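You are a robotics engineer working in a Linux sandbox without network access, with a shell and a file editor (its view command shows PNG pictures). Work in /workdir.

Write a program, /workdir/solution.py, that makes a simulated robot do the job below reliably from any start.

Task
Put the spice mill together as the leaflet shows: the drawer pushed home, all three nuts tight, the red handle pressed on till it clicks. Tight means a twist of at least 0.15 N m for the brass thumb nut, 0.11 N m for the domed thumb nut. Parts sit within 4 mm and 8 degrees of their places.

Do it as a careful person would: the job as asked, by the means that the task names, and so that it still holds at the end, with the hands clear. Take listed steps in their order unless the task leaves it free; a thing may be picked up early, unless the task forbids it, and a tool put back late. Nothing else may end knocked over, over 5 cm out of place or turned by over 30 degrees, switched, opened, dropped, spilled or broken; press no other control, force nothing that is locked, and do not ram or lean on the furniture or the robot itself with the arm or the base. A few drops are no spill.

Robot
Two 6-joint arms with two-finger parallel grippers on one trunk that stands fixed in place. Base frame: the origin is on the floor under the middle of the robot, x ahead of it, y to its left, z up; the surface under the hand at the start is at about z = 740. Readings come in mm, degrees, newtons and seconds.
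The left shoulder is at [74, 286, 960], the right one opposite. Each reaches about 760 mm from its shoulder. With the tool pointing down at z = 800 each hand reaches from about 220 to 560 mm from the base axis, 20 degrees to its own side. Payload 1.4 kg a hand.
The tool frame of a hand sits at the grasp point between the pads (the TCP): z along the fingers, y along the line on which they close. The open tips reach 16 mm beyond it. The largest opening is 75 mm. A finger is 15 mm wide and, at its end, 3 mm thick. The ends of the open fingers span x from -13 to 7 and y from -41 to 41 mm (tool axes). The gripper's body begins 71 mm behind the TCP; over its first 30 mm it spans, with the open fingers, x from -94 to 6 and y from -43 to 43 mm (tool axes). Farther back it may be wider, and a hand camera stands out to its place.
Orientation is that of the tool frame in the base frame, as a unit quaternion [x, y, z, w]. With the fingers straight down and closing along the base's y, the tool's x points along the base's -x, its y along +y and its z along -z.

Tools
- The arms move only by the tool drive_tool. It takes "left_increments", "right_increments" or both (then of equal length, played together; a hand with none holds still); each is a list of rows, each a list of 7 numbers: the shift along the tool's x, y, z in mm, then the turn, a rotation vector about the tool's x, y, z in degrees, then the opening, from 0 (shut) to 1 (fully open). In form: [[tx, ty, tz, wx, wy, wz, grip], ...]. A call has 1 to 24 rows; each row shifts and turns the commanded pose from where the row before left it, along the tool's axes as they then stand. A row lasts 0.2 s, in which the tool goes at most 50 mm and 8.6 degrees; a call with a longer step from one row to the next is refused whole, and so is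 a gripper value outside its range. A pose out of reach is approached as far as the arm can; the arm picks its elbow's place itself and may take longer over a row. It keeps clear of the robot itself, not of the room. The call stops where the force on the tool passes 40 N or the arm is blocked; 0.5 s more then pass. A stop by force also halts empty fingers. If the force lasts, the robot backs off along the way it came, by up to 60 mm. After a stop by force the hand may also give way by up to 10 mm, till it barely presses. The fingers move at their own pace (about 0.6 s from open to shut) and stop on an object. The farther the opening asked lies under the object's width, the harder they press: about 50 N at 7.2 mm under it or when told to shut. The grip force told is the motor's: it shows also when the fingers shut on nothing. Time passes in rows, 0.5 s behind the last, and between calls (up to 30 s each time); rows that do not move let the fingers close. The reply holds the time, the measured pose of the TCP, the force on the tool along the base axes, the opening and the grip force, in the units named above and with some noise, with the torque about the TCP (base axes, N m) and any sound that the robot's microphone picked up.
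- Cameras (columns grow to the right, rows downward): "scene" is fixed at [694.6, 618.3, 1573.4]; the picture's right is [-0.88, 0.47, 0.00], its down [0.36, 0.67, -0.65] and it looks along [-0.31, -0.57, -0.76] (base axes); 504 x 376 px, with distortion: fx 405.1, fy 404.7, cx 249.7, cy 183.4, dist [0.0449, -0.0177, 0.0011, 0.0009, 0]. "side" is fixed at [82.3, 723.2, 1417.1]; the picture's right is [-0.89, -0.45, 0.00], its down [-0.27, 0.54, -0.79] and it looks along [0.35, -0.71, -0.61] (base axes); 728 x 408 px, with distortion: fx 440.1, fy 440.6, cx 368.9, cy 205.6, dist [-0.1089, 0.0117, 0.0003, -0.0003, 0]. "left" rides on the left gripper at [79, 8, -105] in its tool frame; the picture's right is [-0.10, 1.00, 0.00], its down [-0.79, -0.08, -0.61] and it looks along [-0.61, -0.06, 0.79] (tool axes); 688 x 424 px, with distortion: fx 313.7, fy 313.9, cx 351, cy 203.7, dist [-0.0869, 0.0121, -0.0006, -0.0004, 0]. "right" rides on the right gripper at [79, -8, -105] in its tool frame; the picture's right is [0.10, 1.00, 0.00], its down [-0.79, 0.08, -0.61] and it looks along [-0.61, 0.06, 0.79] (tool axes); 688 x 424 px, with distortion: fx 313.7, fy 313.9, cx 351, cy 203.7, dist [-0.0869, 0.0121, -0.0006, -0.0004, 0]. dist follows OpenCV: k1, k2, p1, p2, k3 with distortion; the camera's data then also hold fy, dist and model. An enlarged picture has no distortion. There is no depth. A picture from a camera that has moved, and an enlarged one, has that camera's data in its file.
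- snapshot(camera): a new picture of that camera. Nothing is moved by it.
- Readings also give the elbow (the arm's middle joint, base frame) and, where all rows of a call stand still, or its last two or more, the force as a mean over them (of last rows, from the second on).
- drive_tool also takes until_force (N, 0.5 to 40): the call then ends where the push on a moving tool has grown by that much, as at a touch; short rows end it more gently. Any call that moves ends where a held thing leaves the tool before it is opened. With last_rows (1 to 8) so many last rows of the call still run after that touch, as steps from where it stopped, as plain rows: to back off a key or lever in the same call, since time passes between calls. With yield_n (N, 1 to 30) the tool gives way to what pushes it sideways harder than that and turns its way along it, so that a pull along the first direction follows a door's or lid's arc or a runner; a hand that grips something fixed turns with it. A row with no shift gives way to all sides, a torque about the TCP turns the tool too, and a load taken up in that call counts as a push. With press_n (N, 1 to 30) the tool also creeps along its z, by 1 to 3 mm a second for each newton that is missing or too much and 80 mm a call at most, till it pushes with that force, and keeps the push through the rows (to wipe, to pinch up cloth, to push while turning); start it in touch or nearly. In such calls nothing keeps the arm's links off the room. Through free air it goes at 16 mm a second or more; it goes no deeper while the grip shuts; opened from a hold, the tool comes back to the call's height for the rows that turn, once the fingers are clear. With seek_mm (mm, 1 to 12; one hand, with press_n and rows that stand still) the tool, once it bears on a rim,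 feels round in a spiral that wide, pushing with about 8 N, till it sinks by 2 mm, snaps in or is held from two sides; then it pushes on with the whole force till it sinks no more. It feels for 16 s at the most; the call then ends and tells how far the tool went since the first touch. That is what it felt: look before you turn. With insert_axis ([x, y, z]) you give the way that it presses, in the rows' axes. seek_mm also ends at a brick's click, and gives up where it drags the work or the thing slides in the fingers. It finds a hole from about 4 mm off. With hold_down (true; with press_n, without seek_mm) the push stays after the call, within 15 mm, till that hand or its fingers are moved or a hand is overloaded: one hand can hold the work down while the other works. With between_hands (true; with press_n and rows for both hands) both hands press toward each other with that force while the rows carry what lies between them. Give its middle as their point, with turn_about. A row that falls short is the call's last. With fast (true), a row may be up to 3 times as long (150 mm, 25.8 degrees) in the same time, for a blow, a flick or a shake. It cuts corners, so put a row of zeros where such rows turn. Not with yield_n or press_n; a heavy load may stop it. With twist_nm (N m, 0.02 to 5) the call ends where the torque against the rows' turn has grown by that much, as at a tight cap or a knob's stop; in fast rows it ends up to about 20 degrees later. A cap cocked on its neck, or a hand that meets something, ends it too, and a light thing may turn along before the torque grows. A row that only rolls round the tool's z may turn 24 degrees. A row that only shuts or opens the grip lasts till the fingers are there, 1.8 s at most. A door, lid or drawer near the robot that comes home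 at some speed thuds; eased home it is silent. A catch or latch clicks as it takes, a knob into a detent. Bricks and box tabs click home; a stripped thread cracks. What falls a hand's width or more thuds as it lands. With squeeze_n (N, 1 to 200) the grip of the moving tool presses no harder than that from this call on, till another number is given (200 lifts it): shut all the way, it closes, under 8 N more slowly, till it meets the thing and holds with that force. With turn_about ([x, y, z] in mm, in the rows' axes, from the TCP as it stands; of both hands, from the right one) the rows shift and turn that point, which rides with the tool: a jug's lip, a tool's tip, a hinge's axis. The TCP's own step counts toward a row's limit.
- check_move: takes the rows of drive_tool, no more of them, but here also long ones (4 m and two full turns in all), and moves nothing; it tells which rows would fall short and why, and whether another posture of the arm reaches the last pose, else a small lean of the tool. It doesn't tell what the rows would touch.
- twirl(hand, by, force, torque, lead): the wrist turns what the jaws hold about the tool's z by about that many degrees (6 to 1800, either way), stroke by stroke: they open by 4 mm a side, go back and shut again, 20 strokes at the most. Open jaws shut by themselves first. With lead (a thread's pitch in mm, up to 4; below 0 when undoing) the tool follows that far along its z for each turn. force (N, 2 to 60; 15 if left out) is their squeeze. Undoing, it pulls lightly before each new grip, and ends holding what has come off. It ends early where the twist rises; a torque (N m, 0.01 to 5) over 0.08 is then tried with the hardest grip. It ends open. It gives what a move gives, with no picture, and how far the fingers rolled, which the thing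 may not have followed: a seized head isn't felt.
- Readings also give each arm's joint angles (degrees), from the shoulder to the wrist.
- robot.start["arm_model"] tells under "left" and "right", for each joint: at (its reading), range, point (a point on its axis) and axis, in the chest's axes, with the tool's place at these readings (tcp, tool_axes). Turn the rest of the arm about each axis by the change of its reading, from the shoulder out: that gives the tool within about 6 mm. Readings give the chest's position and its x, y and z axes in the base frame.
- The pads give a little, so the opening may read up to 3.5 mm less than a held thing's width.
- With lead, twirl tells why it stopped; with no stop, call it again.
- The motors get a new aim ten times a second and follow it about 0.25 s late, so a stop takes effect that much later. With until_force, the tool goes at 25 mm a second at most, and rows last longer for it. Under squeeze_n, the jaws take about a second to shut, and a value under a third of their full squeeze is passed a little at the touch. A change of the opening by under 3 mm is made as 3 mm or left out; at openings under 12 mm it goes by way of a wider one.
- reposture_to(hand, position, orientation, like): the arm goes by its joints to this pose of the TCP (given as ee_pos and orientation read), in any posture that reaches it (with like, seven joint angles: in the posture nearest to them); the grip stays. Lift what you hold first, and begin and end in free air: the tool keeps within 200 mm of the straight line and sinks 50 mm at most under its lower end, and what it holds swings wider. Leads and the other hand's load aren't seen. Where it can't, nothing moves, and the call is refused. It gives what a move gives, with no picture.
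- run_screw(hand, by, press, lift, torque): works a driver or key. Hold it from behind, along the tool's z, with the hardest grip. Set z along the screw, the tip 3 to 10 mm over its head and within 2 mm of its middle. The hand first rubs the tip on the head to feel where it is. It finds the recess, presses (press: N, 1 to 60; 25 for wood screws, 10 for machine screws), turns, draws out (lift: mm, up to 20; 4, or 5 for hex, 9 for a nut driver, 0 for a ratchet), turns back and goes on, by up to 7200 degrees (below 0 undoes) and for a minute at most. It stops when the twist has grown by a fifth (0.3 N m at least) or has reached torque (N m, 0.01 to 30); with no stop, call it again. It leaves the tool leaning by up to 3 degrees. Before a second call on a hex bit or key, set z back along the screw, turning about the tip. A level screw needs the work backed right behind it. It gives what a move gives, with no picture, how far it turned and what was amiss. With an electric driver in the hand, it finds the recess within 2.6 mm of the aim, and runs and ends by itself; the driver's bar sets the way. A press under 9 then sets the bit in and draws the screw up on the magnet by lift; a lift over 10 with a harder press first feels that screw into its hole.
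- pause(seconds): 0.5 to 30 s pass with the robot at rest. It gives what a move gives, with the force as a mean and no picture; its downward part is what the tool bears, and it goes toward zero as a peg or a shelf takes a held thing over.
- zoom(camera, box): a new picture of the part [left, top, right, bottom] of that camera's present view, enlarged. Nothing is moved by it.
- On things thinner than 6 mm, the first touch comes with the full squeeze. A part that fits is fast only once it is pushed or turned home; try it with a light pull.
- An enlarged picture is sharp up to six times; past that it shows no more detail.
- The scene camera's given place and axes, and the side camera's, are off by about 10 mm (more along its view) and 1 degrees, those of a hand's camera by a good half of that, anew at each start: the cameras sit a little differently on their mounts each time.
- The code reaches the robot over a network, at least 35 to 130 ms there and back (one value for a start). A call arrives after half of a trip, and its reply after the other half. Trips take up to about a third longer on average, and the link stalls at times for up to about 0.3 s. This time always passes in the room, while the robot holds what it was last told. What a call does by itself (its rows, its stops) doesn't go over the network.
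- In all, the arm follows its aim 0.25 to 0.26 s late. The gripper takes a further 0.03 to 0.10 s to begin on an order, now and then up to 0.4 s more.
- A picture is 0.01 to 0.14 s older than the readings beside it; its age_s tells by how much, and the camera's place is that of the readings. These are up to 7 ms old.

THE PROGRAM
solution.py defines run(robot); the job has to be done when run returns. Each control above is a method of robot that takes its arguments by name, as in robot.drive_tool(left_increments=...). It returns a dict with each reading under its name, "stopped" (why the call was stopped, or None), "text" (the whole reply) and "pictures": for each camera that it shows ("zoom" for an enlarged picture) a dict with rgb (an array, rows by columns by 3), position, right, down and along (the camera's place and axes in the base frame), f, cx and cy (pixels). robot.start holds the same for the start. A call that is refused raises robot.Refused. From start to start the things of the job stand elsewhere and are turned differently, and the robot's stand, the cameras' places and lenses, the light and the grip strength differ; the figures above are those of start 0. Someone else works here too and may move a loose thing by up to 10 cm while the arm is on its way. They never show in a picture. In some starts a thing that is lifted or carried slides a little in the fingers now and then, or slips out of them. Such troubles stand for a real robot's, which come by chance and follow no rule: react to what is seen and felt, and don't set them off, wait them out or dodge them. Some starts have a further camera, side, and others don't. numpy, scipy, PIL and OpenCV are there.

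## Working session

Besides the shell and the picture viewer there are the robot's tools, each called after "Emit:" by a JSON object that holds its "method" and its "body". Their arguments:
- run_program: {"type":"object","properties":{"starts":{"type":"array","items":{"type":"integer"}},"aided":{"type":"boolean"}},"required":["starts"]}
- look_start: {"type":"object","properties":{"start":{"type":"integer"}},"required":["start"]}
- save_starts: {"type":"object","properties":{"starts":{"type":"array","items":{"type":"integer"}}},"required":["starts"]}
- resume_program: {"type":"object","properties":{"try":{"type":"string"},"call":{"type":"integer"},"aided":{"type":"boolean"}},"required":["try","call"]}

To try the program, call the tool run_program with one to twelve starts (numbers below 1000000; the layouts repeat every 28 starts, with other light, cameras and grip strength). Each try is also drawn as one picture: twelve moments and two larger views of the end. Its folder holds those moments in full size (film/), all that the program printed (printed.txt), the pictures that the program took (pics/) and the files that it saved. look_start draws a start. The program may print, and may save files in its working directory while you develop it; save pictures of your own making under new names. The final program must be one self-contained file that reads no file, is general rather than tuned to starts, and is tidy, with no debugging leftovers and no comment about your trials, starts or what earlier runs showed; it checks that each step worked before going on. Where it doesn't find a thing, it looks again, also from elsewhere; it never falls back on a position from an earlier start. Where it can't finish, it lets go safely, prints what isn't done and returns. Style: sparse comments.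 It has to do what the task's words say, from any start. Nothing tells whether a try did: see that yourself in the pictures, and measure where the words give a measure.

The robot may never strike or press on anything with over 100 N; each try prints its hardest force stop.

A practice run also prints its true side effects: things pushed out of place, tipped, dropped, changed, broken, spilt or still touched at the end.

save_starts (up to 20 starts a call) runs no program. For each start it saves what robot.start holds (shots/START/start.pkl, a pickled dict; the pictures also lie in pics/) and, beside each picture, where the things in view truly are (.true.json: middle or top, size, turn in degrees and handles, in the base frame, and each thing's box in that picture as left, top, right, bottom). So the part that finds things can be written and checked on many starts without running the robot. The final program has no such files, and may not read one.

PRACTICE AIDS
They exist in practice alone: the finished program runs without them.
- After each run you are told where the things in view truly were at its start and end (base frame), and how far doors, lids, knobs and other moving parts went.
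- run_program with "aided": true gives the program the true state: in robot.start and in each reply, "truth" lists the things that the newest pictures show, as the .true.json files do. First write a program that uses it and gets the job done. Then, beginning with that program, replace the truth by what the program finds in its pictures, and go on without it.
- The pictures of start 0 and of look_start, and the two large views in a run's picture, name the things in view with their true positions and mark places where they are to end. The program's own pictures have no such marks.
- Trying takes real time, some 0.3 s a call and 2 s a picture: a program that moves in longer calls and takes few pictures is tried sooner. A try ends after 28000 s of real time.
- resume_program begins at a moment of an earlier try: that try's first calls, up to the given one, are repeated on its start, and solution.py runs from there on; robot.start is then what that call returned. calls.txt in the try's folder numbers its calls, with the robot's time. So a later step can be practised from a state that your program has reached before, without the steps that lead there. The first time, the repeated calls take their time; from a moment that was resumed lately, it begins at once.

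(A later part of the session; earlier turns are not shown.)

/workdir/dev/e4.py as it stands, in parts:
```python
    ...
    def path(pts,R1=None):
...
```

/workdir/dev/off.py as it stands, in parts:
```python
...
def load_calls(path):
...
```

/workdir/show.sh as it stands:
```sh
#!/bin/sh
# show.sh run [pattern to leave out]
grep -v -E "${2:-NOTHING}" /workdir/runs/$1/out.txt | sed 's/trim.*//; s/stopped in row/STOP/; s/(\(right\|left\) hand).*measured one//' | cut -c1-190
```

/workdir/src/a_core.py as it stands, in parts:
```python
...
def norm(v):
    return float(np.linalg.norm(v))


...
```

```bash
cd /workdir; cat dev/v.py dev/off.py dev/sv.py dev/replay.py dev/z3.py dev/z6.py dm.py; ls runs
```

```text
from off import *
exec(source())
np.set_printoptions(suppress=True,linewidth=190,precision=2)
def note(*a): print(*a)
RUNS=['/workdir/runs/008_start%d'%k for k in (0,1,3,4,6,7,8,10)]
def load(path,cal=True):
    F=Fake(path);H={n:Hand(F,n) for n in ('left','right')};out=[]
    if cal:
        c=pickle.load(open(path+'/cal.pkl','rb'))
        for n,h in H.items():
            h.offsets,h.sag,h.tip,h.root,h.camera=c[0][n]
    tag={int(t[0][1:]):t[2:] for t in (l.split() for l in open(path+'/out.txt'))}
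    for k,(name,a,r) in enumerate(F.C):
        if name=='drive_tool':
            for h in H.values(): h.reply=r
        if name in('snapshot','zoom'):
            h=H[a['camera']];v=View(list(with_rgb(r)['pictures'].values())[0]);v.hand=h;v.width=h.width;v.reading=v.given@inv(h.nominal);h.locate(v)
            v.tag=' '.join(tag[k]);v.truth=r['truth'];v.run=path.split('start')[-1];out.append(v)
    if cal:
        for v,p in zip([v for v in out if v.tag.startswith('survey')],c[1]): v.hand.locate(v,p)
    return H,out
def draw(view,items,scale=1,text=None,spacing=5,crop=False):
    im=cv2.resize(view.rgb,None,fx=scale,fy=scale,interpolation=cv2.INTER_CUBIC);all=[]
    for n,(shape,T) in enumerate(items):
        e=Edges(view,shape,T,[s.at(t) for m,(s,t) in enumerate(items) if m!=n],spacing=spacing,most=3000)
        for u in (e.uv+.5)*scale-.5: cv2.circle(im,tuple(np.round(u*16).astype(int)),10,[(0,255,0),(255,0,255),(0,255,255)][n%3],-1,cv2.LINE_AA,4);all.append(u)
    if crop and all:
        a=np.maximum(np.min(all,0)-20,0).astype(int);b=(np.max(all,0)+20).astype(int);im=im[a[1]:b[1],a[0]:b[0]].copy()
    if text: cv2.putText(im,text,(3,14),0,.5,(255,255,0),1,cv2.LINE_AA)
    return im
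def sheet(ims,cols,out='/tmp/a.png',size=None):
    if size: ims=[cv2.resize(i,None,fx=min(size[0]/i.shape[1],size[1]/i.shape[0]),fy=min(size[0]/i.shape[1],size[1]/i.shape[0]),interpolation=cv2.INTER_AREA) for i in ims]
    h=max(i.shape[0] for i in ims);w=max(i.shape[1] for i in ims);M=np.zeros((h*((len(ims)-1)//cols+1),w*cols,3),'uint8')
    for k,i in enumerate(ims): M[k//cols*h:,k%cols*w:][:i.shape[0],:i.shape[1]]=i
    Image.fromarray(M).save(out)
def onplane(view,uv,axis,value,F=np.eye(4)):
    C=inv(F)@view.pose;r=view.rays(uv)@C[:3,:3].T
    return C[:3,3]+r*((value-C[axis,3])/r[:,axis])[:,None]
import pickle,glob,sys,os,time
from PIL import Image
def source(*names):
    return '\n'.join(open(f).read() for f in sorted(glob.glob('/workdir/src/*.py')) if not names or os.path.basename(f)[0] in names)
def load_calls(path):
    f=open(path+'/calls.pkl','rb');C=[]
    while True:
        try: C.append(pickle.load(f))
        except EOFError: break
    files=sorted((x for x in glob.glob(path+'/pics/*.png')),key=lambda x:int(os.path.basename(x).split('_')[0]))
    first=[x for x in files if os.path.basename(x).startswith('000_')];files=[x for x in files if x not in first]
    n=sum(len(r['pictures']) for _,_,r in C[1:]);files=files[len(files)-n:] if len(files)>n else files
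    it=iter(files)
    for k,(name,args,r) in enumerate(C):
        for c,p in r['pictures'].items():
            p['file']=(path+f'/pics/000_{c}.png') if k==0 else next(it,None)
    return C
def with_rgb(r):
    import numpy as np
    r=dict(r);r['pictures']={c:dict(p,rgb=np.array(Image.open(p['file']).convert('RGB')) if os.path.exists(p['file']) else np.zeros((424,688,3),'uint8')) for c,p in r['pictures'].items()};return r
class Fake:
    class Refused(Exception): pass
        s.C=load_calls(path);s.start=with_rgb(s.C[0][2]);s.calls=0;s.now=0
    def __getattr__(s,name):
        def f(**k):
            s.calls+=1
            if s.calls>=len(s.C): raise SystemExit('end of record')
            n,a,r=s.C[s.calls]
            if n!=name: raise SystemExit(f'replay diverged at {s.calls}: {name} vs {n}')
            if 'refused' in r: raise s.Refused(r['refused'])
            s.now=r.get('time',s.now)
            return with_rgb(r)
        return f
from v import *
exec(open('aid.py').read())
def DEBUG(*a): pass
GAUGE=pickle.load(open('gauge.pkl','rb'))
def scene(run):
    s=run.split('start')[-1]
    H,V=load(run);S=[v for v in V if v.tag.startswith('survey')]
    class R: start=pickle.load(open(f'/workdir/shots/{s}/start.pkl','rb'))
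    T=Assembler(R);from_truth(T,shot_truth(int(s)),GAUGE[s])
    B=Assembler(R);B.hands=[H['left'],H['right']]
    return s,S,T,B,V
# replays a run's own solution.py on its record and collects its fit problems
from off import *
import numpy as np
def problems(run):
    path='/workdir/runs/'+run;cache='/tmp/prob_%s.pkl'%run
    g={'__name__':'x'};exec(open(path+'/solution.py').read(),g);P=[];F=Fake(path)
    g['Recorder']=lambda r:r;g['DEBUG']=g['dump']=lambda *a:None
    last=[None]
    def note(*a):
        if P and P[-1].get('tag') is None: P[-1]['tag']=a[:2]
    g['note']=note
    old=g['refit']
    def refit(pieces,views,pivot,spread,others=(),search=True,**k):
        r=old(pieces,views,pivot,spread,others,search,**k);P.append(dict(args=(pieces,views,pivot,spread,others,search),res=r,call=F.calls));return r
    g['refit']=refit
    try: g['run'](F)
    except SystemExit as e: print(e)
    return P
from sv import *
import v;v.note=lambda *a:None
for run in [RUNS[int(k)] for k in sys.argv[1:]]:
    s,S,T,B,V=scene(run);FOUND=v.FOUND=[];t=time.time()
    B.find_all(S)
    print('==',s,[((b[:3,3]-c[:3,3])[:2],round(heading(b[:3,0])-heading(c[:3,0]),1)) for b,c in zip(B.boards,T.boards)],round(time.time()-t),end=' ')
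    print(round(time.time()-t))
    for n,p in B.parts.items():
        twins=[q for q in T.placed() if q.name.split(' ',1)[-1]==n.split(' ',1)[-1]] if n[:5] in('first','secon') else [T.parts[n]]
        twins=[q for q in twins if q.pose is not None]
        if not twins: print('  ',n,'no truth',p.pose is not None and p.middle);continue
        d=lambda pose:min((norm(apply(pose,p.box.mean(0))-q.middle),angle(pose[:3,2],q.pose[:3,2]) if p.spin else norm(rotvec(inv(pose)@q.pose))) for q in twins)
        c=[(sc,d(pose)) for m,sc,pose in FOUND if m==n and pose is not None]
        good=max([sc for sc,e in c if e[0]<8],default=0);bad=max([sc for sc,e in c if e[0]>=8],default=0)
        e=d(p.pose) if p.pose is not None else (999,0)
        if n[:3]!='sec' or e[0]>3: print('  %s%s %.2f/%.2f'%('!!' if e[0]>4 or e[1]>10 and n not in('hopper','handle') else '',n[:8],good,bad),'(%.0f,%.0f)'%e if e[0]>2 or e[1]>5 and n not in('hopper','handle') else '',end='')
    print()
    c=Chart(S);rgb=np.exp(np.stack([c.tints[...,0]+c.tints[...,1],c.tints[...,0],c.tints[...,0]+c.tints[...,2]],-1))-5
    rgb=np.uint8(np.clip(rgb*(0.5+0.5*B.open_table(c))[...,None],0,255))[::-1,::-1]
    pickle.dump([rgb],open('/tmp/ims%s.pkl'%s,'wb'))
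from sv import *
import v;v.note=lambda *a:None;v.FOUND=[]
N={'washer':'first washer','ring burr':'ring burr','burr spindle':'spindle','brass thumb nut':'first brass nut','red crank handle':'handle','brass setting wheel':'wheel','domed thumb nut':'domed nut','white spacer':'spacer','mill drawer':'drawer','iron hopper':'hopper','iron crank':'crank'}
for k in map(int,sys.argv[1:]):
    s,S,T,B,V=scene(RUNS[k]);B.find_all(S);print('==',s)
    for tag,n in N.items():
        W=[w for w in V if w.tag.startswith('close '+tag)];p=B.parts[n];out=[]
        for w in W:
            q=min((x for x in T.placed() if x.name.split()[-1]==n.split()[-1] and x.colour==p.colour),key=lambda x:norm(w.project(x.middle)-w.size/2),default=None)
            if q is None: continue
            p=min((x for x in B.placed() if x.name.split()[-1]==n.split()[-1] and x.colour==q.colour),key=lambda x:norm(x.middle-q.middle))
            t=time.time();sc,pose=B.identify(p,[w],q.middle,10);t=time.time()-t
            if n in('spindle','crank','first washer'): sc,pose=B.adjust(p,[w],q.pose,5)
            wrong=max(B.identify(p,[w],q.middle+(p.radius+16)*direction(a),10)[0] for a in (0,120)) if n=='domed nut' else 0
            out.append('%.2f(%.0f,%.0f)'%(sc,norm(apply(pose,p.box.mean(0))-q.middle),angle(pose[:3,2],UP))+('/%.2f'%wrong if wrong else ''))
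        print('  ',n[-6:],*out,end=';')
    print()
import sys,glob,os,numpy as np,cv2
# dm.py run lo hi [cols]: debug pictures and plain ones between two calls
r,lo,hi=sys.argv[1],int(sys.argv[2]),int(sys.argv[3]);cols=int(sys.argv[4]) if len(sys.argv)>4 else 3
D={}
sys.path.insert(0,'dev');from off import load_calls
import pickle
base=int(sys.argv[5]) if len(sys.argv)>5 else None
for k,(n,a,x) in enumerate(load_calls('runs/'+r)):
    if base is not None and k and x.get('pictures'): D[k+base]=[p['file'] for p in x['pictures'].values()]
for f in sorted(glob.glob(f'runs/{r}/d*.jpg')):
    k=int(os.path.basename(f)[1:5]);D[k]=[x for x in D.get(k,[]) if x.endswith('jpg')]+[f]
fs=[f for k in sorted(D) if lo<=k<=hi for f in D[k]]
w=1500//cols;h=w*424//688
ims=[cv2.resize(cv2.imread(f),(w,h),interpolation=cv2.INTER_AREA) for f in fs]
while len(ims)%cols: ims.append(ims[0]*0)
cv2.imwrite('/tmp/a.png',np.vstack([np.hstack(ims[k:k+cols]) for k in range(0,len(ims),cols)]))
002_start0
003_start0
004_start0
005_start0
005_start12
005_start4
006_start12
007_start0
008_start0
008_start1
008_start10
008_start3
008_start4
008_start6
008_start7
008_start8
009_start3
010_start1
010_start3
010_start8
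011_start1
012_start1
013_start1
014_start1
015_start1
016_start1
017_start1
018_start1
019_start1
020_start1
021_start1
022_start1
023_start1
024_start1
025_start1
026_start1
027_start1
```

View /workdir/start0/pics/000_scene.png

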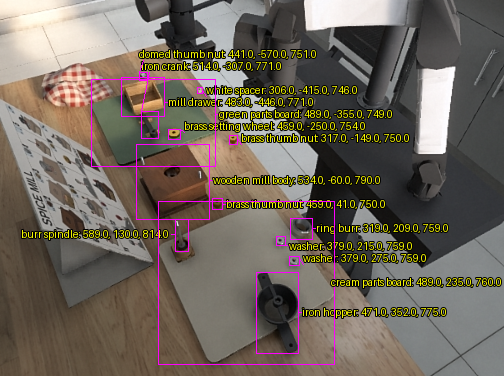

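```bash
cd /workdir; cat dev/prep.py; sed -n 1370,1440p runs/018_start1/solution.py; ./show.sh 018_start1 'NOTHING' | grep -E 'stroke|probe|twist|tight' | head -70
```

```text
from v import *
A=[]
for r in RUNS:
    H,V=load(r)
    for v in V:
        if v.tag.startswith('close'):
            name=' '.join(v.tag.split()[1:-2]);t=[t for t in v.truth if t['name']==name]
            if not t: continue
            t=min(t,key=lambda t:norm(v.project(t['centre'])-v.size/2))
            v.hand=v.hand.name;v.name=name;v.t=t;del v.truth;A.append(v)
for n in set(v.name for v in A): pickle.dump([v.__dict__ for v in A if v.name==n],open('/tmp/close_%s.pkl'%n.split()[-1 if 'thumb' not in n else 0],'wb'))
            for yaw, tool, clear in zip(yaws, tools, free):
                span = span + 4 if clear and min(hand.slack(tool), hand.slack(moved(tool, 15 * UP))) > 3 else -4
                best = max(best, (span, hand, yaw), key=lambda found: found[0])
        span, hand, high = best
        if span < 30:
            raise Trouble('there is no room to turn the %s' % part.name)
        return hand, high, high - span

    def screw(self, part, seat):
        """Turns a nut down its thread, stroke by stroke, until it is tight."""
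        grip = next(grip for grip in part.grips if grip.lean == 0)
        hand, high, low = self.turning_range(part, grip)
        note('yaws', hand.name, high, low)
        tool = lambda yaw: standing(self.body.pose[:3, :] @ seat[:, 3], yaw) @ grip.pose
        arc = lambda a, b, step: [hand.reach(tool(yaw)) for yaw in np.linspace(a, b, int(abs(a - b) / step) + 2)[1:]]
        yaw_now = lambda: low + wrap(heading(-hand.pose[:3, 0]) - low - 150) + 150
        opened = (grip.width + 11) / 75
        self.use(hand)
        hand.grip = opened
        self.travel(hand, moved(tool(high), 30 * UP))
        self.verify(hand, part)
        hand.line(tool(high), 8)
        turned = 0
        for stroke in range(60):
            if stroke % 4 == 3:
                self.verify(hand, part)
                note([(t['centre'], t['yaw']) for t in self.hands[0].robot.truth if 'nut' in t['name'] and t['centre'][2] > 800 or t['name'] in ('iron crank', 'wooden mill body', 'burr spindle')])
            hand.fingers(0)
            stopped = hand.drive(arc(high, low + 12, 8.2), twist_nm=0.2)
            turned += high - yaw_now()
            note('stroke', stroke, turned, stopped, (inv(self.body.pose) @ hand.pose)[:3, 3] - seat[:3, 3], hand.reply[hand.name + '_ft_torque'], hand.force, hand.width)
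            if stopped:
                start, lags = yaw_now(), []
                for more in (4, 8, 12):
                    hand.drive([hand.reach(tool(start - more))] * 3)
                    lags.append(yaw_now() - start + more)
                note('lags', np.array(lags), hand.reply[hand.name + '_ft_torque'])
                if max(lags) > 1.7:
                    break
            back = arc(yaw_now(), high, 19)
            hand.drive([hand.kin.inverse(hand.reading)] * 3 + back + back[-1:] * 2, grips=[opened] * (len(back) + 5), fast=True)
        part.seat = seat
        self.set_mill(self.body.pose)
        self.let_go(hand, opened * 75, 30)
        self.verify(hand, part)
# development only: records the robot's replies for offline replay
import pickle as _pk, time as _time, builtins as _bi
class Recorder:
    def __init__(s, robot):
        s._r=robot; s.Refused=robot.Refused; s.start=robot.start; s.calls=0; s.truth=robot.start.get('truth'); s.now=0
        s._f=open('calls.pkl','wb'); s._put('start',{},robot.start)
    def _put(s,name,k,r):
        r=dict(r)
        r['pictures']={c:{a:b for a,b in p.items() if a!='rgb'} for c,p in r.get('pictures',{}).items()}
        _pk.dump((name,k,r),s._f); s._f.flush()
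    def __getattr__(s,name):
        def f(**k):
            try: r=getattr(s._r,name)(**k)
            except s.Refused as e:
                s._put(name,k,{'refused':str(e)}); raise
            s.calls+=1; s._put(name,k,r); s.truth=r.get('truth',s.truth); s.now=r.get('time',s.now)
            odd=[l for l in r.get('text','').split('\n') if l and not l.startswith(('time:','left_','right_','chest','left joints','right joints'))]
            if odd and name not in('zoom','snapshot'): note('>>',name,' | '.join(odd)[:400])
            return r
        return f
_LOG=[None,None]
def note(*a):
    if _LOG[0] is None: _LOG[0]=open('out.txt','w')
    r=_LOG[1]
    _bi.print('[%d %.0fs]'%(r.calls,r.now) if r is not None else '',*[np.round(x,2) if isinstance(x,(np.ndarray,float,np.floating)) else x for x in a],file=_LOG[0],flush=True)
np.set_printoptions(suppress=True,linewidth=170,precision=2)
[364 792s] stroke 0 167.06 None [-1.3  -0.86 25.89] [-0.01, -0.19, 0.04] [-0.2 -0.9 -1. ] 21.9
[367 802s] stroke 1 334.2 None [-1.25 -0.89 23.57] [-0.07, 0.01, 0.04] [ 0.3 -0.5  0.7] 21.3
[370 812s] stroke 2 501.51 None [-1.54 -0.69 22.42] [0.0, 0.02, 0.03] [ 1.6 -0.7 -0.4] 21.9
[374 822s] stroke 3 668.42 None [-0.47 -0.16 21.64] [-0.04, 0.05, 0.02] [ 3.7 -0.8 -0.5] 21.3
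[377 832s] stroke 4 835.49 None [-0.4   0.14 23.28] [0.0, 0.29, 0.03] [ 3.2 -0.5  1.1] 21.6
[380 842s] stroke 5 1002.72 None [-0.87  0.31 21.81] [0.0, 0.1, -0.03] [0.9 0.5 0.3] 21.6
[383 852s] stroke 6 1170.04 None [-0.75  0.33 21.54] [0.06, 0.0, 0.04] [ 1.4 -0.3 -0.4] 21.6
[387 862s] stroke 7 1337.19 None [-0.37 -0.31 23.13] [0.01, 0.11, 0.02] [2.1 0.1 1.8] 21.9
[390 872s] stroke 8 1504.74 None [-0.26 -0.06 21.04] [0.02, -0.02, 0.03] [ 1.5 -0.3  0.4] 21.3
[393 882s] stroke 9 1672.05 None [ 0.05 -2.04 21.62] [-0.05, -0.09, 0.07] [ 2.4  1.  -0.9] 21.9
[396 891s] stroke 10 1839.3 None [ 0.18 -0.38 20.51] [0.01, 0.05, 0.02] [ 2.1 -0.6  1.3] 21.6
[400 902s] stroke 11 2006.54 None [-0.38  0.02 20.55] [-0.03, -0.22, 0.06] [ 0.8 -0.3 -0.2] 21.6
[403 912s] stroke 12 2172.89 None [-0.01 -0.62 20.82] [0.0, -0.04, 0.06] [ 0.6 -0.2 -0.5] 21.6
[406 918s] stroke 13 2177.19 STOP 3  [ 1.59 -1.08 20.78] [-0.15, -0.24, 0.02] [-0.2  0.3  0.6] 21.6
```

```bash
cd /workdir; sed -n '/^def run/,$p' runs/022_start1/solution.py; sed -n '/^def run/,$p' runs/026_start1/solution.py; ./show.sh 027_start1 | cut -c1-230 | head -70
```

```text
def run(robot):
    robot=_LOG[1]=Recorder(robot)
    B=resumed(robot,'020_start1','domeon');part=B.parts['domed nut'];seat=shift(z=166);hand=B.hands[1]
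    try:
        grip = next(grip for grip in part.grips if grip.lean == 0)
        tool = lambda yaw: standing(B.body.pose[:3, :] @ seat[:, 3], yaw) @ grip.pose
        arc = lambda a, b, step: [hand.reach(tool(yaw)) for yaw in np.linspace(a, b, int(abs(a - b) / step) + 2)[1:]]
        hand.grip=33/75;B.travel(hand,moved(tool(120),25*UP));B.verify(hand,part);hand.line(tool(120),8)
        def tell():
            hand.look(part.corners(part.pose),60)
            note([(t['name'][:8],t['centre'][2], t['yaw']) for t in robot.truth if t['name'] in ('domed thumb nut','iron crank', 'wooden mill body', 'burr spindle','brass setting wheel')])
        tell()
        for F in (10,)*11+(20,30,36):
            hand.fingers(0)
            for k in (.3,.6,1): hand.bear(F*k,part.middle);hand.drive([hand.reach(tool(120))]*2)
            L=[]
            for a,b in ((120,110),(110,10),(10,-100)) if F==10 else [(a,a-15) for a in range(120,0,-15)]:
                st=hand.drive(arc(a,b,8.2));L.append(rotvec(inv(tool(b))@hand.pose)[2])
            note('F',F,st,(inv(tool(b))@hand.pose)[:3,3],np.array(L),hand.force,hand.reply['right_ft_torque'])
            for k in (.6,.3,0): hand.bear(F*k);hand.drive([hand.reach(tool(b))]*2)
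            hand.fingers(33);hand.drive(arc(b,120,19),fast=True);tell()
        dump(B,'dome')
    except Exception:
        import traceback;note(traceback.format_exc())
def run(robot):
    robot=_LOG[1]=Recorder(robot)
    B=resumed(robot,'022_start1','dome');part=B.parts['domed nut'];left,hand=B.hands;_LOG[1].calls=649
    try:
        part.seat=shift(z=163.3);B.set_mill(B.body.pose);hand.bear(0)
        hand.line(B.body.pose@shift(z=184)@pointing((0,0,0),60),20);hand.line(moved(hand.pose,25*UP))
        B.hold_crank(10)
        S=B.strokes(part,(0,0,164.8),[left],(42,50,60),60)
        B.straddle(part,S);dump(B,'straddled')
        def tell():
            left.look(part.corners(part.pose),60)
            T={t['name'][:6]:t for t in robot.truth}
            note('rel',wrap(T['domed ']['yaw']-T['burr s']['yaw']),[(n,t['centre'],t['yaw'],t['tilt']) for n,t in T.items() if n in ('iron c','burr s','wooden')],left.width)
        def roll(): return (left.kin.inverse(left.reading)-left.goal)[5]
        for P in (6,10,14,18):
            hand.bear(P);hand.drive([hand.goal]*3)
            S.forward(0);L=[];Q=[];R=[];Z=[]
            for a in range(0,S.span+1,6): L.append(S.twist_at(a));Q.append(left.reply['left_ft_torque'][2]);R.append(roll());Z.append(left.reply['left_ft_torque']@left.pose[:3,2])
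            note('P',P,hand.force,left.force,'\n',np.array([L,Q,R,Z]))
            S.back();tell()
    except Exception:
        import traceback;note(traceback.format_exc())
[666 1334s] held [ 2.9  1.8 17.3] [ -2.95  -2.39 -13.51]
[668 1337s] probe -0.07 -0.6 0.19
[671 1342s] rel 136.0 [('wooden', [428.0, -162.0, 790.0], -90.0, 0), ('burr s', [428.0, -163.0, 855.0], -63.0, 2), ('iron c', [427.0, -206.0, 894.0], -91.0, 8), ('red cr', [408.0, -327.0, 76
[673 1344s] probe 0.38 0.49 -0.04
[676 1349s] rel 135.0 [('wooden', [428.0, -162.0, 790.0], -90.0, 0), ('burr s', [428.0, -163.0, 855.0], -118.0, 2), ('iron c', [427.0, -206.0, 894.0], -92.0, 8), ('red cr', [408.0, -327.0, 7
[678 1352s] probe 0.29 0.48 -0.07
[681 1356s] rel 135.0 [('wooden', [428.0, -162.0, 790.0], -90.0, 0), ('burr s', [427.0, -163.0, 855.0], -177.0, 2), ('iron c', [427.0, -207.0, 893.0], -92.0, 8), ('red cr', [408.0, -327.0, 7
[686 1362s] rel 136.0 [('wooden', [428.0, -162.0, 790.0], -90.0, 0), ('burr s', [427.0, -163.0, 855.0], -179.0, 2), ('iron c', [428.0, -206.0, 895.0], -90.0, 6), ('red cr', [408.0, -327.0, 7
[691 1371s] mill 0.71 [-1.   -1.91 -0.15] [-0.09  0.22  1.43]
[691 1371s] crank 0.75 -89.92 [  0.43  -0.1  147.63] -0.07 [0.22 0.27 0.23 0.32 0.37 0.75 0.75 0.72 0.48 0.34]
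[691 1371s] === state tight
[691 1371s] route handle right 90 3.61 0.62 False [358.36 -25.41 753.07] 0.0
[693 1384s] inspect handle 0.86 [21.36 -2.19  0.57] [ 0.1  -0.01 89.57]
[693 1384s] route handle right -60 1.62 2.92 True [ 412.85 -259.49  889.97] 1.0
[695 1389s] inspect handle 0.87 [0.52 1.17 1.37] [-0.18 -0.23  0.18]
[700 1398s] pick handle right -60 off [ 1.98 -0.48  2.04] [ 1.74 -0.78  1.43] width 24.6 [-0.3 -0.6  0.2]
[703 1406s] load handle 0.86 [-0.14 -0.07 -0.71] [-0.   -0.97  0.03]
[703 1406s] mill 0.66 [-1.34 -1.04 -0.56] [-0.09  0.28 -0.02]
[708 1416s] load handle 0.89 [-0.03  0.01 -0.03] [0.01 0.01 0.  ]
[708 1416s] mill 0.57 [-0.35  0.64  0.16] [-0.06  0.09 -0.08]
[708 1416s] above [ 0.18  0.22 17.2 ] 
[708 1416s] === state above
[709 1418s] down 10 [ 1.08 -0.24 11.1 ] [ 0.4 -0.4  0.4]
[710 1419s] down 6 [-0.04 -0.14  5.95] [0.5 0.7 0.8]
[711 1420s] down 2 [ 0.48 -0.07  1.83] [-0.1  0.7  0.6]
[712 1420s] rel 136.0 [('wooden', [428.0, -162.0, 790.0], -90.0, 0), ('burr s', [427.0, -163.0, 855.0], -180.0, 1), ('iron c', [428.0, -206.0, 896.0], -90.0, 5), ('red cr', [428.0, -254.0, 9
[713 1422s] press 3 [-1.5   0.27 -4.  ] [ 0.  -0.6  1.8] 24.6
[714 1423s] press 6 [-2.34 -0.3  -5.95] [ 0.4 -1.   4.9] 24.6
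[715 1424s] press 9 [-3.13 -0.71 -7.99] [0.3 0.2 6.2] 24.6
[716 1425s] press 12 [-4.18 -1.28 -9.37] [-0.9 -0.2  9.3] 24.6
[717 1427s] press 15 [ -4.49  -0.76 -11.1 ] [ 0.6 -0.3 11.1] 24.6
[718 1428s] press 18 [ -5.59  -1.6  -12.54] [-0.2 -0.7 14.5] 24.6
[719 1429s] >> drive_tool heard: snap
[719 1429s] press 21 [ -5.58  -1.4  -14.48] [ 1.3 -0.2 15.7] 24.6
[720 1430s] press 24 [ -5.64  -1.41 -15.9 ] [ 1.2  0.3 18.8] 24.6
[721 1430s] rel 135.0 [('wooden', [428.0, -162.0, 790.0], -90.0, 0), ('burr s', [427.0, -163.0, 855.0], 177.0, 2), ('iron c', [425.0, -207.0, 893.0], -93.0, 8), ('red cr', [423.0, -253.0, 89
```

```bash
cd /workdir; grep -v -E '>>|^ ' runs/022_start1/out.txt | cut -c1-250 | head -40; cat > /tmp/mv.py <<'E'
import sys,glob;sys.path.insert(0,'/workdir/dev')
from off import *
import numpy as np
for r in sorted(glob.glob('/workdir/runs/008*')):
    C=load_calls(r);last={}
    for k,(n,a,x) in enumerate(C):
        for t in x.get('truth',[]):
            if t['name'] in('washer','brass thumb nut'):
                L=last.setdefault(t['name'],[])
                if not any(np.linalg.norm(np.array(t['centre'])-c)<4 for c in L):
                    L.append(np.array(t['centre']))
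                    if len(L)>2: print(r[-7:],k,t['name'],L)
                continue
            c=np.array(t['centre'])
            if t['name'] in last and np.linalg.norm(c-last[t['name']][0])>4: print(r[-7:],k,x.get('time'),t['name'],last[t['name']],c,t['yaw'],t['tilt'],x.get('left_ee_pos'),x.get('right_ee_pos'))
            last[t['name']]=(c,t['yaw'],t['tilt'],k)
E
python3 /tmp/mv.py
```

```text
[504 1082s] mill 0.7 [-1.65  1.42  0.46] [0.26 0.11 0.37]
[504 1082s] verify domed nut 0.84 [-0.15 -0.54  1.21] [0.83 0.45 0.03]
[506 1084s] [('wooden m', 790.0, -90.0), ('burr spi', 854.0, -120.0), ('brass se', 883.0, -120.0), ('iron cra', 896.0, -90.0), ('domed th', 921.0, 15.0)]
[513 1096s] F 10 None [-0.95 -1.82  3.9 ] [-0.37 -0.38 -0.43] [1.3 1.8 9.1] [-0.06, 0.08, 0.03]
[519 1104s] [('wooden m', 790.0, -90.0), ('burr spi', 854.0, -121.0), ('brass se', 883.0, -121.0), ('iron cra', 896.0, -91.0), ('domed th', 920.0, 156.0)]
[526 1116s] F 10 None [-0.09 -2.03  3.9 ] [-0.63 -0.14 -0.59] [1.8 0.2 9.3] [-0.05, 0.03, 0.01]
[532 1124s] [('wooden m', 790.0, -90.0), ('burr spi', 854.0, -121.0), ('brass se', 883.0, -121.0), ('iron cra', 896.0, -91.0), ('domed th', 920.0, -64.0)]
[539 1136s] F 10 None [-0.72 -1.75  4.2 ] [-0.72 -0.5  -0.42] [ 1.1  0.6 10.2] [-0.03, 0.0, 0.06]
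[545 1143s] [('wooden m', 790.0, -90.0), ('burr spi', 854.0, -123.0), ('brass se', 883.0, -122.0), ('iron cra', 896.0, -93.0), ('domed th', 919.0, 76.0)]
[552 1156s] F 10 None [-0.32 -1.09  5.27] [-0.78 -0.25 -0.67] [0.6 1.5 9.3] [0.0, -0.04, 0.04]
[558 1163s] [('wooden m', 790.0, -90.0), ('burr spi', 854.0, -124.0), ('brass se', 883.0, -123.0), ('iron cra', 896.0, -94.0), ('domed th', 919.0, -144.0)]
[565 1175s] F 10 None [-0.96 -2.02  4.88] [-0.52 -0.14 -0.42] [0.6 0.3 8.4] [-0.07, -0.02, 0.03]
[571 1183s] [('wooden m', 790.0, -90.0), ('burr spi', 854.0, -125.0), ('brass se', 883.0, -124.0), ('iron cra', 896.0, -95.0), ('domed th', 918.0, -4.0)]
[578 1195s] F 10 None [ 0.12 -1.87  5.91] [-0.63 -0.14 -0.75] [1.8 1.  9.5] [-0.06, 0.05, 0.08]
[584 1203s] [('wooden m', 790.0, -90.0), ('burr spi', 854.0, -126.0), ('brass se', 883.0, -124.0), ('iron cra', 896.0, -95.0), ('domed th', 917.0, 136.0)]
[591 1215s] F 10 None [-0.61 -2.17  6.58] [-0.37 -0.26 -0.67] [1.2 0.6 9.4] [-0.07, 0.03, 0.05]
[597 1223s] [('wooden m', 790.0, -90.0), ('burr spi', 854.0, -126.0), ('brass se', 883.0, -124.0), ('iron cra', 896.0, -96.0), ('domed th', 917.0, -84.0)]
[604 1235s] F 10 None [-0.35 -1.79  6.34] [-0.22 -0.38 -0.67] [-0.4  0.2  9.1] [-0.05, 0.01, 0.03]
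[610 1242s] [('wooden m', 790.0, -90.0), ('burr spi', 854.0, -127.0), ('brass se', 883.0, -124.0), ('iron cra', 896.0, -97.0), ('domed th', 916.0, 56.0)]
[617 1255s] F 10 None [-1.02 -2.2   7.22] [-0.37 -0.5  -0.43] [0.7 0.5 8.3] [-0.08, -0.01, 0.05]
[623 1263s] [('wooden m', 790.0, -90.0), ('burr spi', 854.0, -128.0), ('brass se', 883.0, -125.0), ('iron cra', 896.0, -98.0), ('domed th', 916.0, -164.0)]
[630 1275s] F 10 None [-1.64 -1.72  7.1 ] [-0.37 -0.5  -0.52] [1.4 0.7 8.2] [-0.03, 0.0, 0.01]
[636 1282s] [('wooden m', 790.0, -90.0), ('burr spi', 854.0, -179.0), ('brass se', 883.0, -131.0), ('iron cra', 897.0, -109.0), ('domed th', 915.0, -23.0)]
[643 1295s] F 10 None [-1.05 -2.21  7.12] [-0.79 -0.62 -0.68] [ 0.3 -0.2 10.5] [-0.05, 0.03, 0.1]
[649 1302s] [('wooden m', 790.0, -90.0), ('burr spi', 854.0, -37.0), ('brass se', 883.0, -137.0), ('iron cra', 897.0, -117.0), ('domed th', 915.0, 118.0)]
[661 1315s] F 20 None [-0.65 -1.15  8.82] [-0.97 -0.8  -1.2  -0.78 -1.05 -1.12 -0.95 -1.17] [ 0.5  0.4 14.9] [0.02, 0.07, 0.05]
[667 1322s] [('wooden m', 790.0, -90.0), ('burr spi', 854.0, -151.0), ('brass se', 883.0, -144.0), ('iron cra', 897.0, -125.0), ('domed th', 915.0, -3.0)]
[679 1335s] F 30 None [ 0.61 -1.64 12.86] [-0.7  -0.79 -1.11 -1.45 -1.29 -1.47 -1.28 -1.29] [ 2.   0.6 26.4] [-0.01, 0.23, 0.13]
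[685 1341s] [('wooden m', 790.0, -90.0), ('burr spi', 854.0, 95.0), ('brass se', 883.0, -159.0), ('iron cra', 897.0, -159.0), ('domed th', 915.0, -123.0)]
[697 1354s] F 36 None [ 1.15 -1.61 16.39] [-0.95 -1.02 -1.18 -1.12 -1.39 -1.32 -1.27 -1.28] [ 1.8  0.3 28.2] [0.16, 0.22, 0.14]
[703 1361s] [('wooden m', 790.0, -90.0), ('burr spi', 854.0, -26.0), ('brass se', 883.0, 139.0), ('iron cra', 897.0, 132.0), ('domed th', 915.0, 117.0)]
[703 1361s] === state domeTraceback (most recent call last):
  File "/tmp/mv.py", line 16, in <module>
    last[t['name']]=(c,t['yaw'],t['tilt'],k)
                       ~^^^^^^^
KeyError: 'yaw'
```

```bash
cd /workdir; sed -i "s/t\['yaw'\]/t.get('yaw')/g; s/t\['tilt'\]/t.get('tilt')/g" /tmp/mv.py; python3 /tmp/mv.py | cut -c1-260; sed -i 's/runs\/008\*/runs\/01[0-8]*/' /tmp/mv.py;  python3 /tmp/mv.py | awk '{k=$1 $4 $5; if(!(k in s)){s[k]=1;print}}' | cut -c1-240 | head -30
```

```text
_start3 71 None ring burr (array([416.,  18., 759.]), -74.0, 18, 70) [429.  12. 759.] -69.0 17 None None
_start3 72 108.8 ring burr (array([429.,  12., 759.]), -69.0, 17, 71) [463.  -2. 754.] -127.0 0 [411.2, 13.5, 842.1] [249.9, -431.3, 1000.7]
_start8 86 brass thumb nut [array([258., -77., 750.]), array([534., 206., 760.]), array([273., -93., 750.])]
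_start8 87 brass thumb nut [array([258., -77., 750.]), array([534., 206., 760.]), array([273., -93., 750.]), array([ 318., -144.,  750.])]
_start1 8 20.9 domed thumb nut (array([ 376., -210.,  752.]), 1.0, 0, 7) [ 374. -210.  789.] 1.0 0 [284.8, 434.9, 987.7] [373.9, -204.4, 795.0]
_start1 22 46.8 brass setting wheel (array([ 440., -185.,  745.]), -118.0, 0, 21) [ 435. -186.  779.] -118.0 1 [284.8, 434.9, 987.7] [434.7, -180.9, 794.0]
_start1 36 82.9 mill drawer (array([ 420., -442.,  771.]), -24.0, 0, 35) [ 418. -441.  808.] -24.0 0 [284.8, 434.9, 987.7] [462.9, -456.1, 822.7]
_start1 80 162.5 wooden mill body (array([ 574., -107.,  790.]), -92.0, 0, 79) [ 431. -159.  791.] -92.0 1 [284.8, 435.0, 987.8] [426.6, -102.9, 825.7]
_start1 91 182.2 ring burr (array([511.,  48., 764.]), -116.0, 0, 90) [504.  42. 791.] -116.0 2 [284.8, 435.0, 987.8] [498.8, 52.5, 821.4]
_start1 116 230.1 burr spindle (array([642.,  87., 814.]), -89.0, 1, 115) [636.  90. 842.] -89.0 2 [636.2, 92.4, 879.9] [270.6, -445.3, 985.0]
_start3 9 brass thumb nut [array([341., -43., 750.]), array([410., 143., 760.]), array([338., -44., 785.])]
_start3 23 59.3 white spacer (array([ 332., -149.,  746.]), -54.0, 1, 22) [ 331. -151.  783.] -54.0 1 [246.5, 435.4, 988.8] [328.0, -152.4, 793.3]
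_start3 41 105.7 ring burr (array([415.,  18., 759.]), -74.0, 18, 40) [411.  14. 792.] -74.0 17 [247.1, 436.9, 988.5] [410.6, 5.5, 808.6]
_start3 55 132.1 mill drawer (array([ 320., -306.,  771.]), 171.0, 0, 54) [ 319. -307.  810.] 171.0 0 [246.7, 437.0, 988.4] [307.6, -266.7, 828.9]
_start3 63 152.2 wooden mill body (array([ 484., -110.,  790.]), -90.0, 0, 62) [ 513. -106.  790.] -83.0 0 [246.7, 436.9, 988.4] [367.7, -134.1, 796.4]
_start8 8 brass thumb nut [array([258., -77., 750.]), array([534., 206., 760.]), array([256., -77., 789.])]
_start8 15 39.7 white spacer (array([ 294., -165.,  746.]), 98.0, 0, 14) [ 371. -144.  746.] 99.0 0 [273.0, 445.7, 986.7] [211.8, -166.8, 795.8]
_start8 22 50.5 brass setting wheel (array([ 212., -167.,  745.]), 144.0, 0, 21) [ 211. -169.  783.] 144.0 1 [273.0, 445.7, 986.7] [209.8, -166.5, 794.8]
_start1 9 305.5 iron hopper (array([554., 312., 775.]), 75.0, 0, 8) [549. 314. 775.] 75.0 0 [559.0, 305.8, 809.2] [270.8, -445.6, 985.5]
_start1 6 washer [array([431., 170., 759.]), array([430., 230., 759.]), array([433., 170., 800.])]
_start1 62 brass thumb nut [array([596., 108., 760.]), array([473., 128., 760.]), array([595., 106., 800.])]
_start1 3 washer [array([ 377., -103.,  821.]), array([ 483., -214.,  821.]), array([ 377., -104.,  826.])]
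_start1 54 washer [array([ 374., -106.,  821.]), array([ 483., -214.,  822.]), array([ 476., -220.,  822.])]
_start1 87 936.7 white spacer (array([ 629., -308.,  756.]), -85.0, 0, 86) [ 628. -309.  795.] -85.0 0 [246.3, 440.0, 988.2] [624.2, -309.8, 815.0]
_start1 134 1020.0 iron crank (array([ 564., -357.,  771.]), -90.0, 0, 133) [ 564. -357.  811.] -90.0 0 [246.3, 440.0, 988.2] [568.2, -315.5, 825.4]
```

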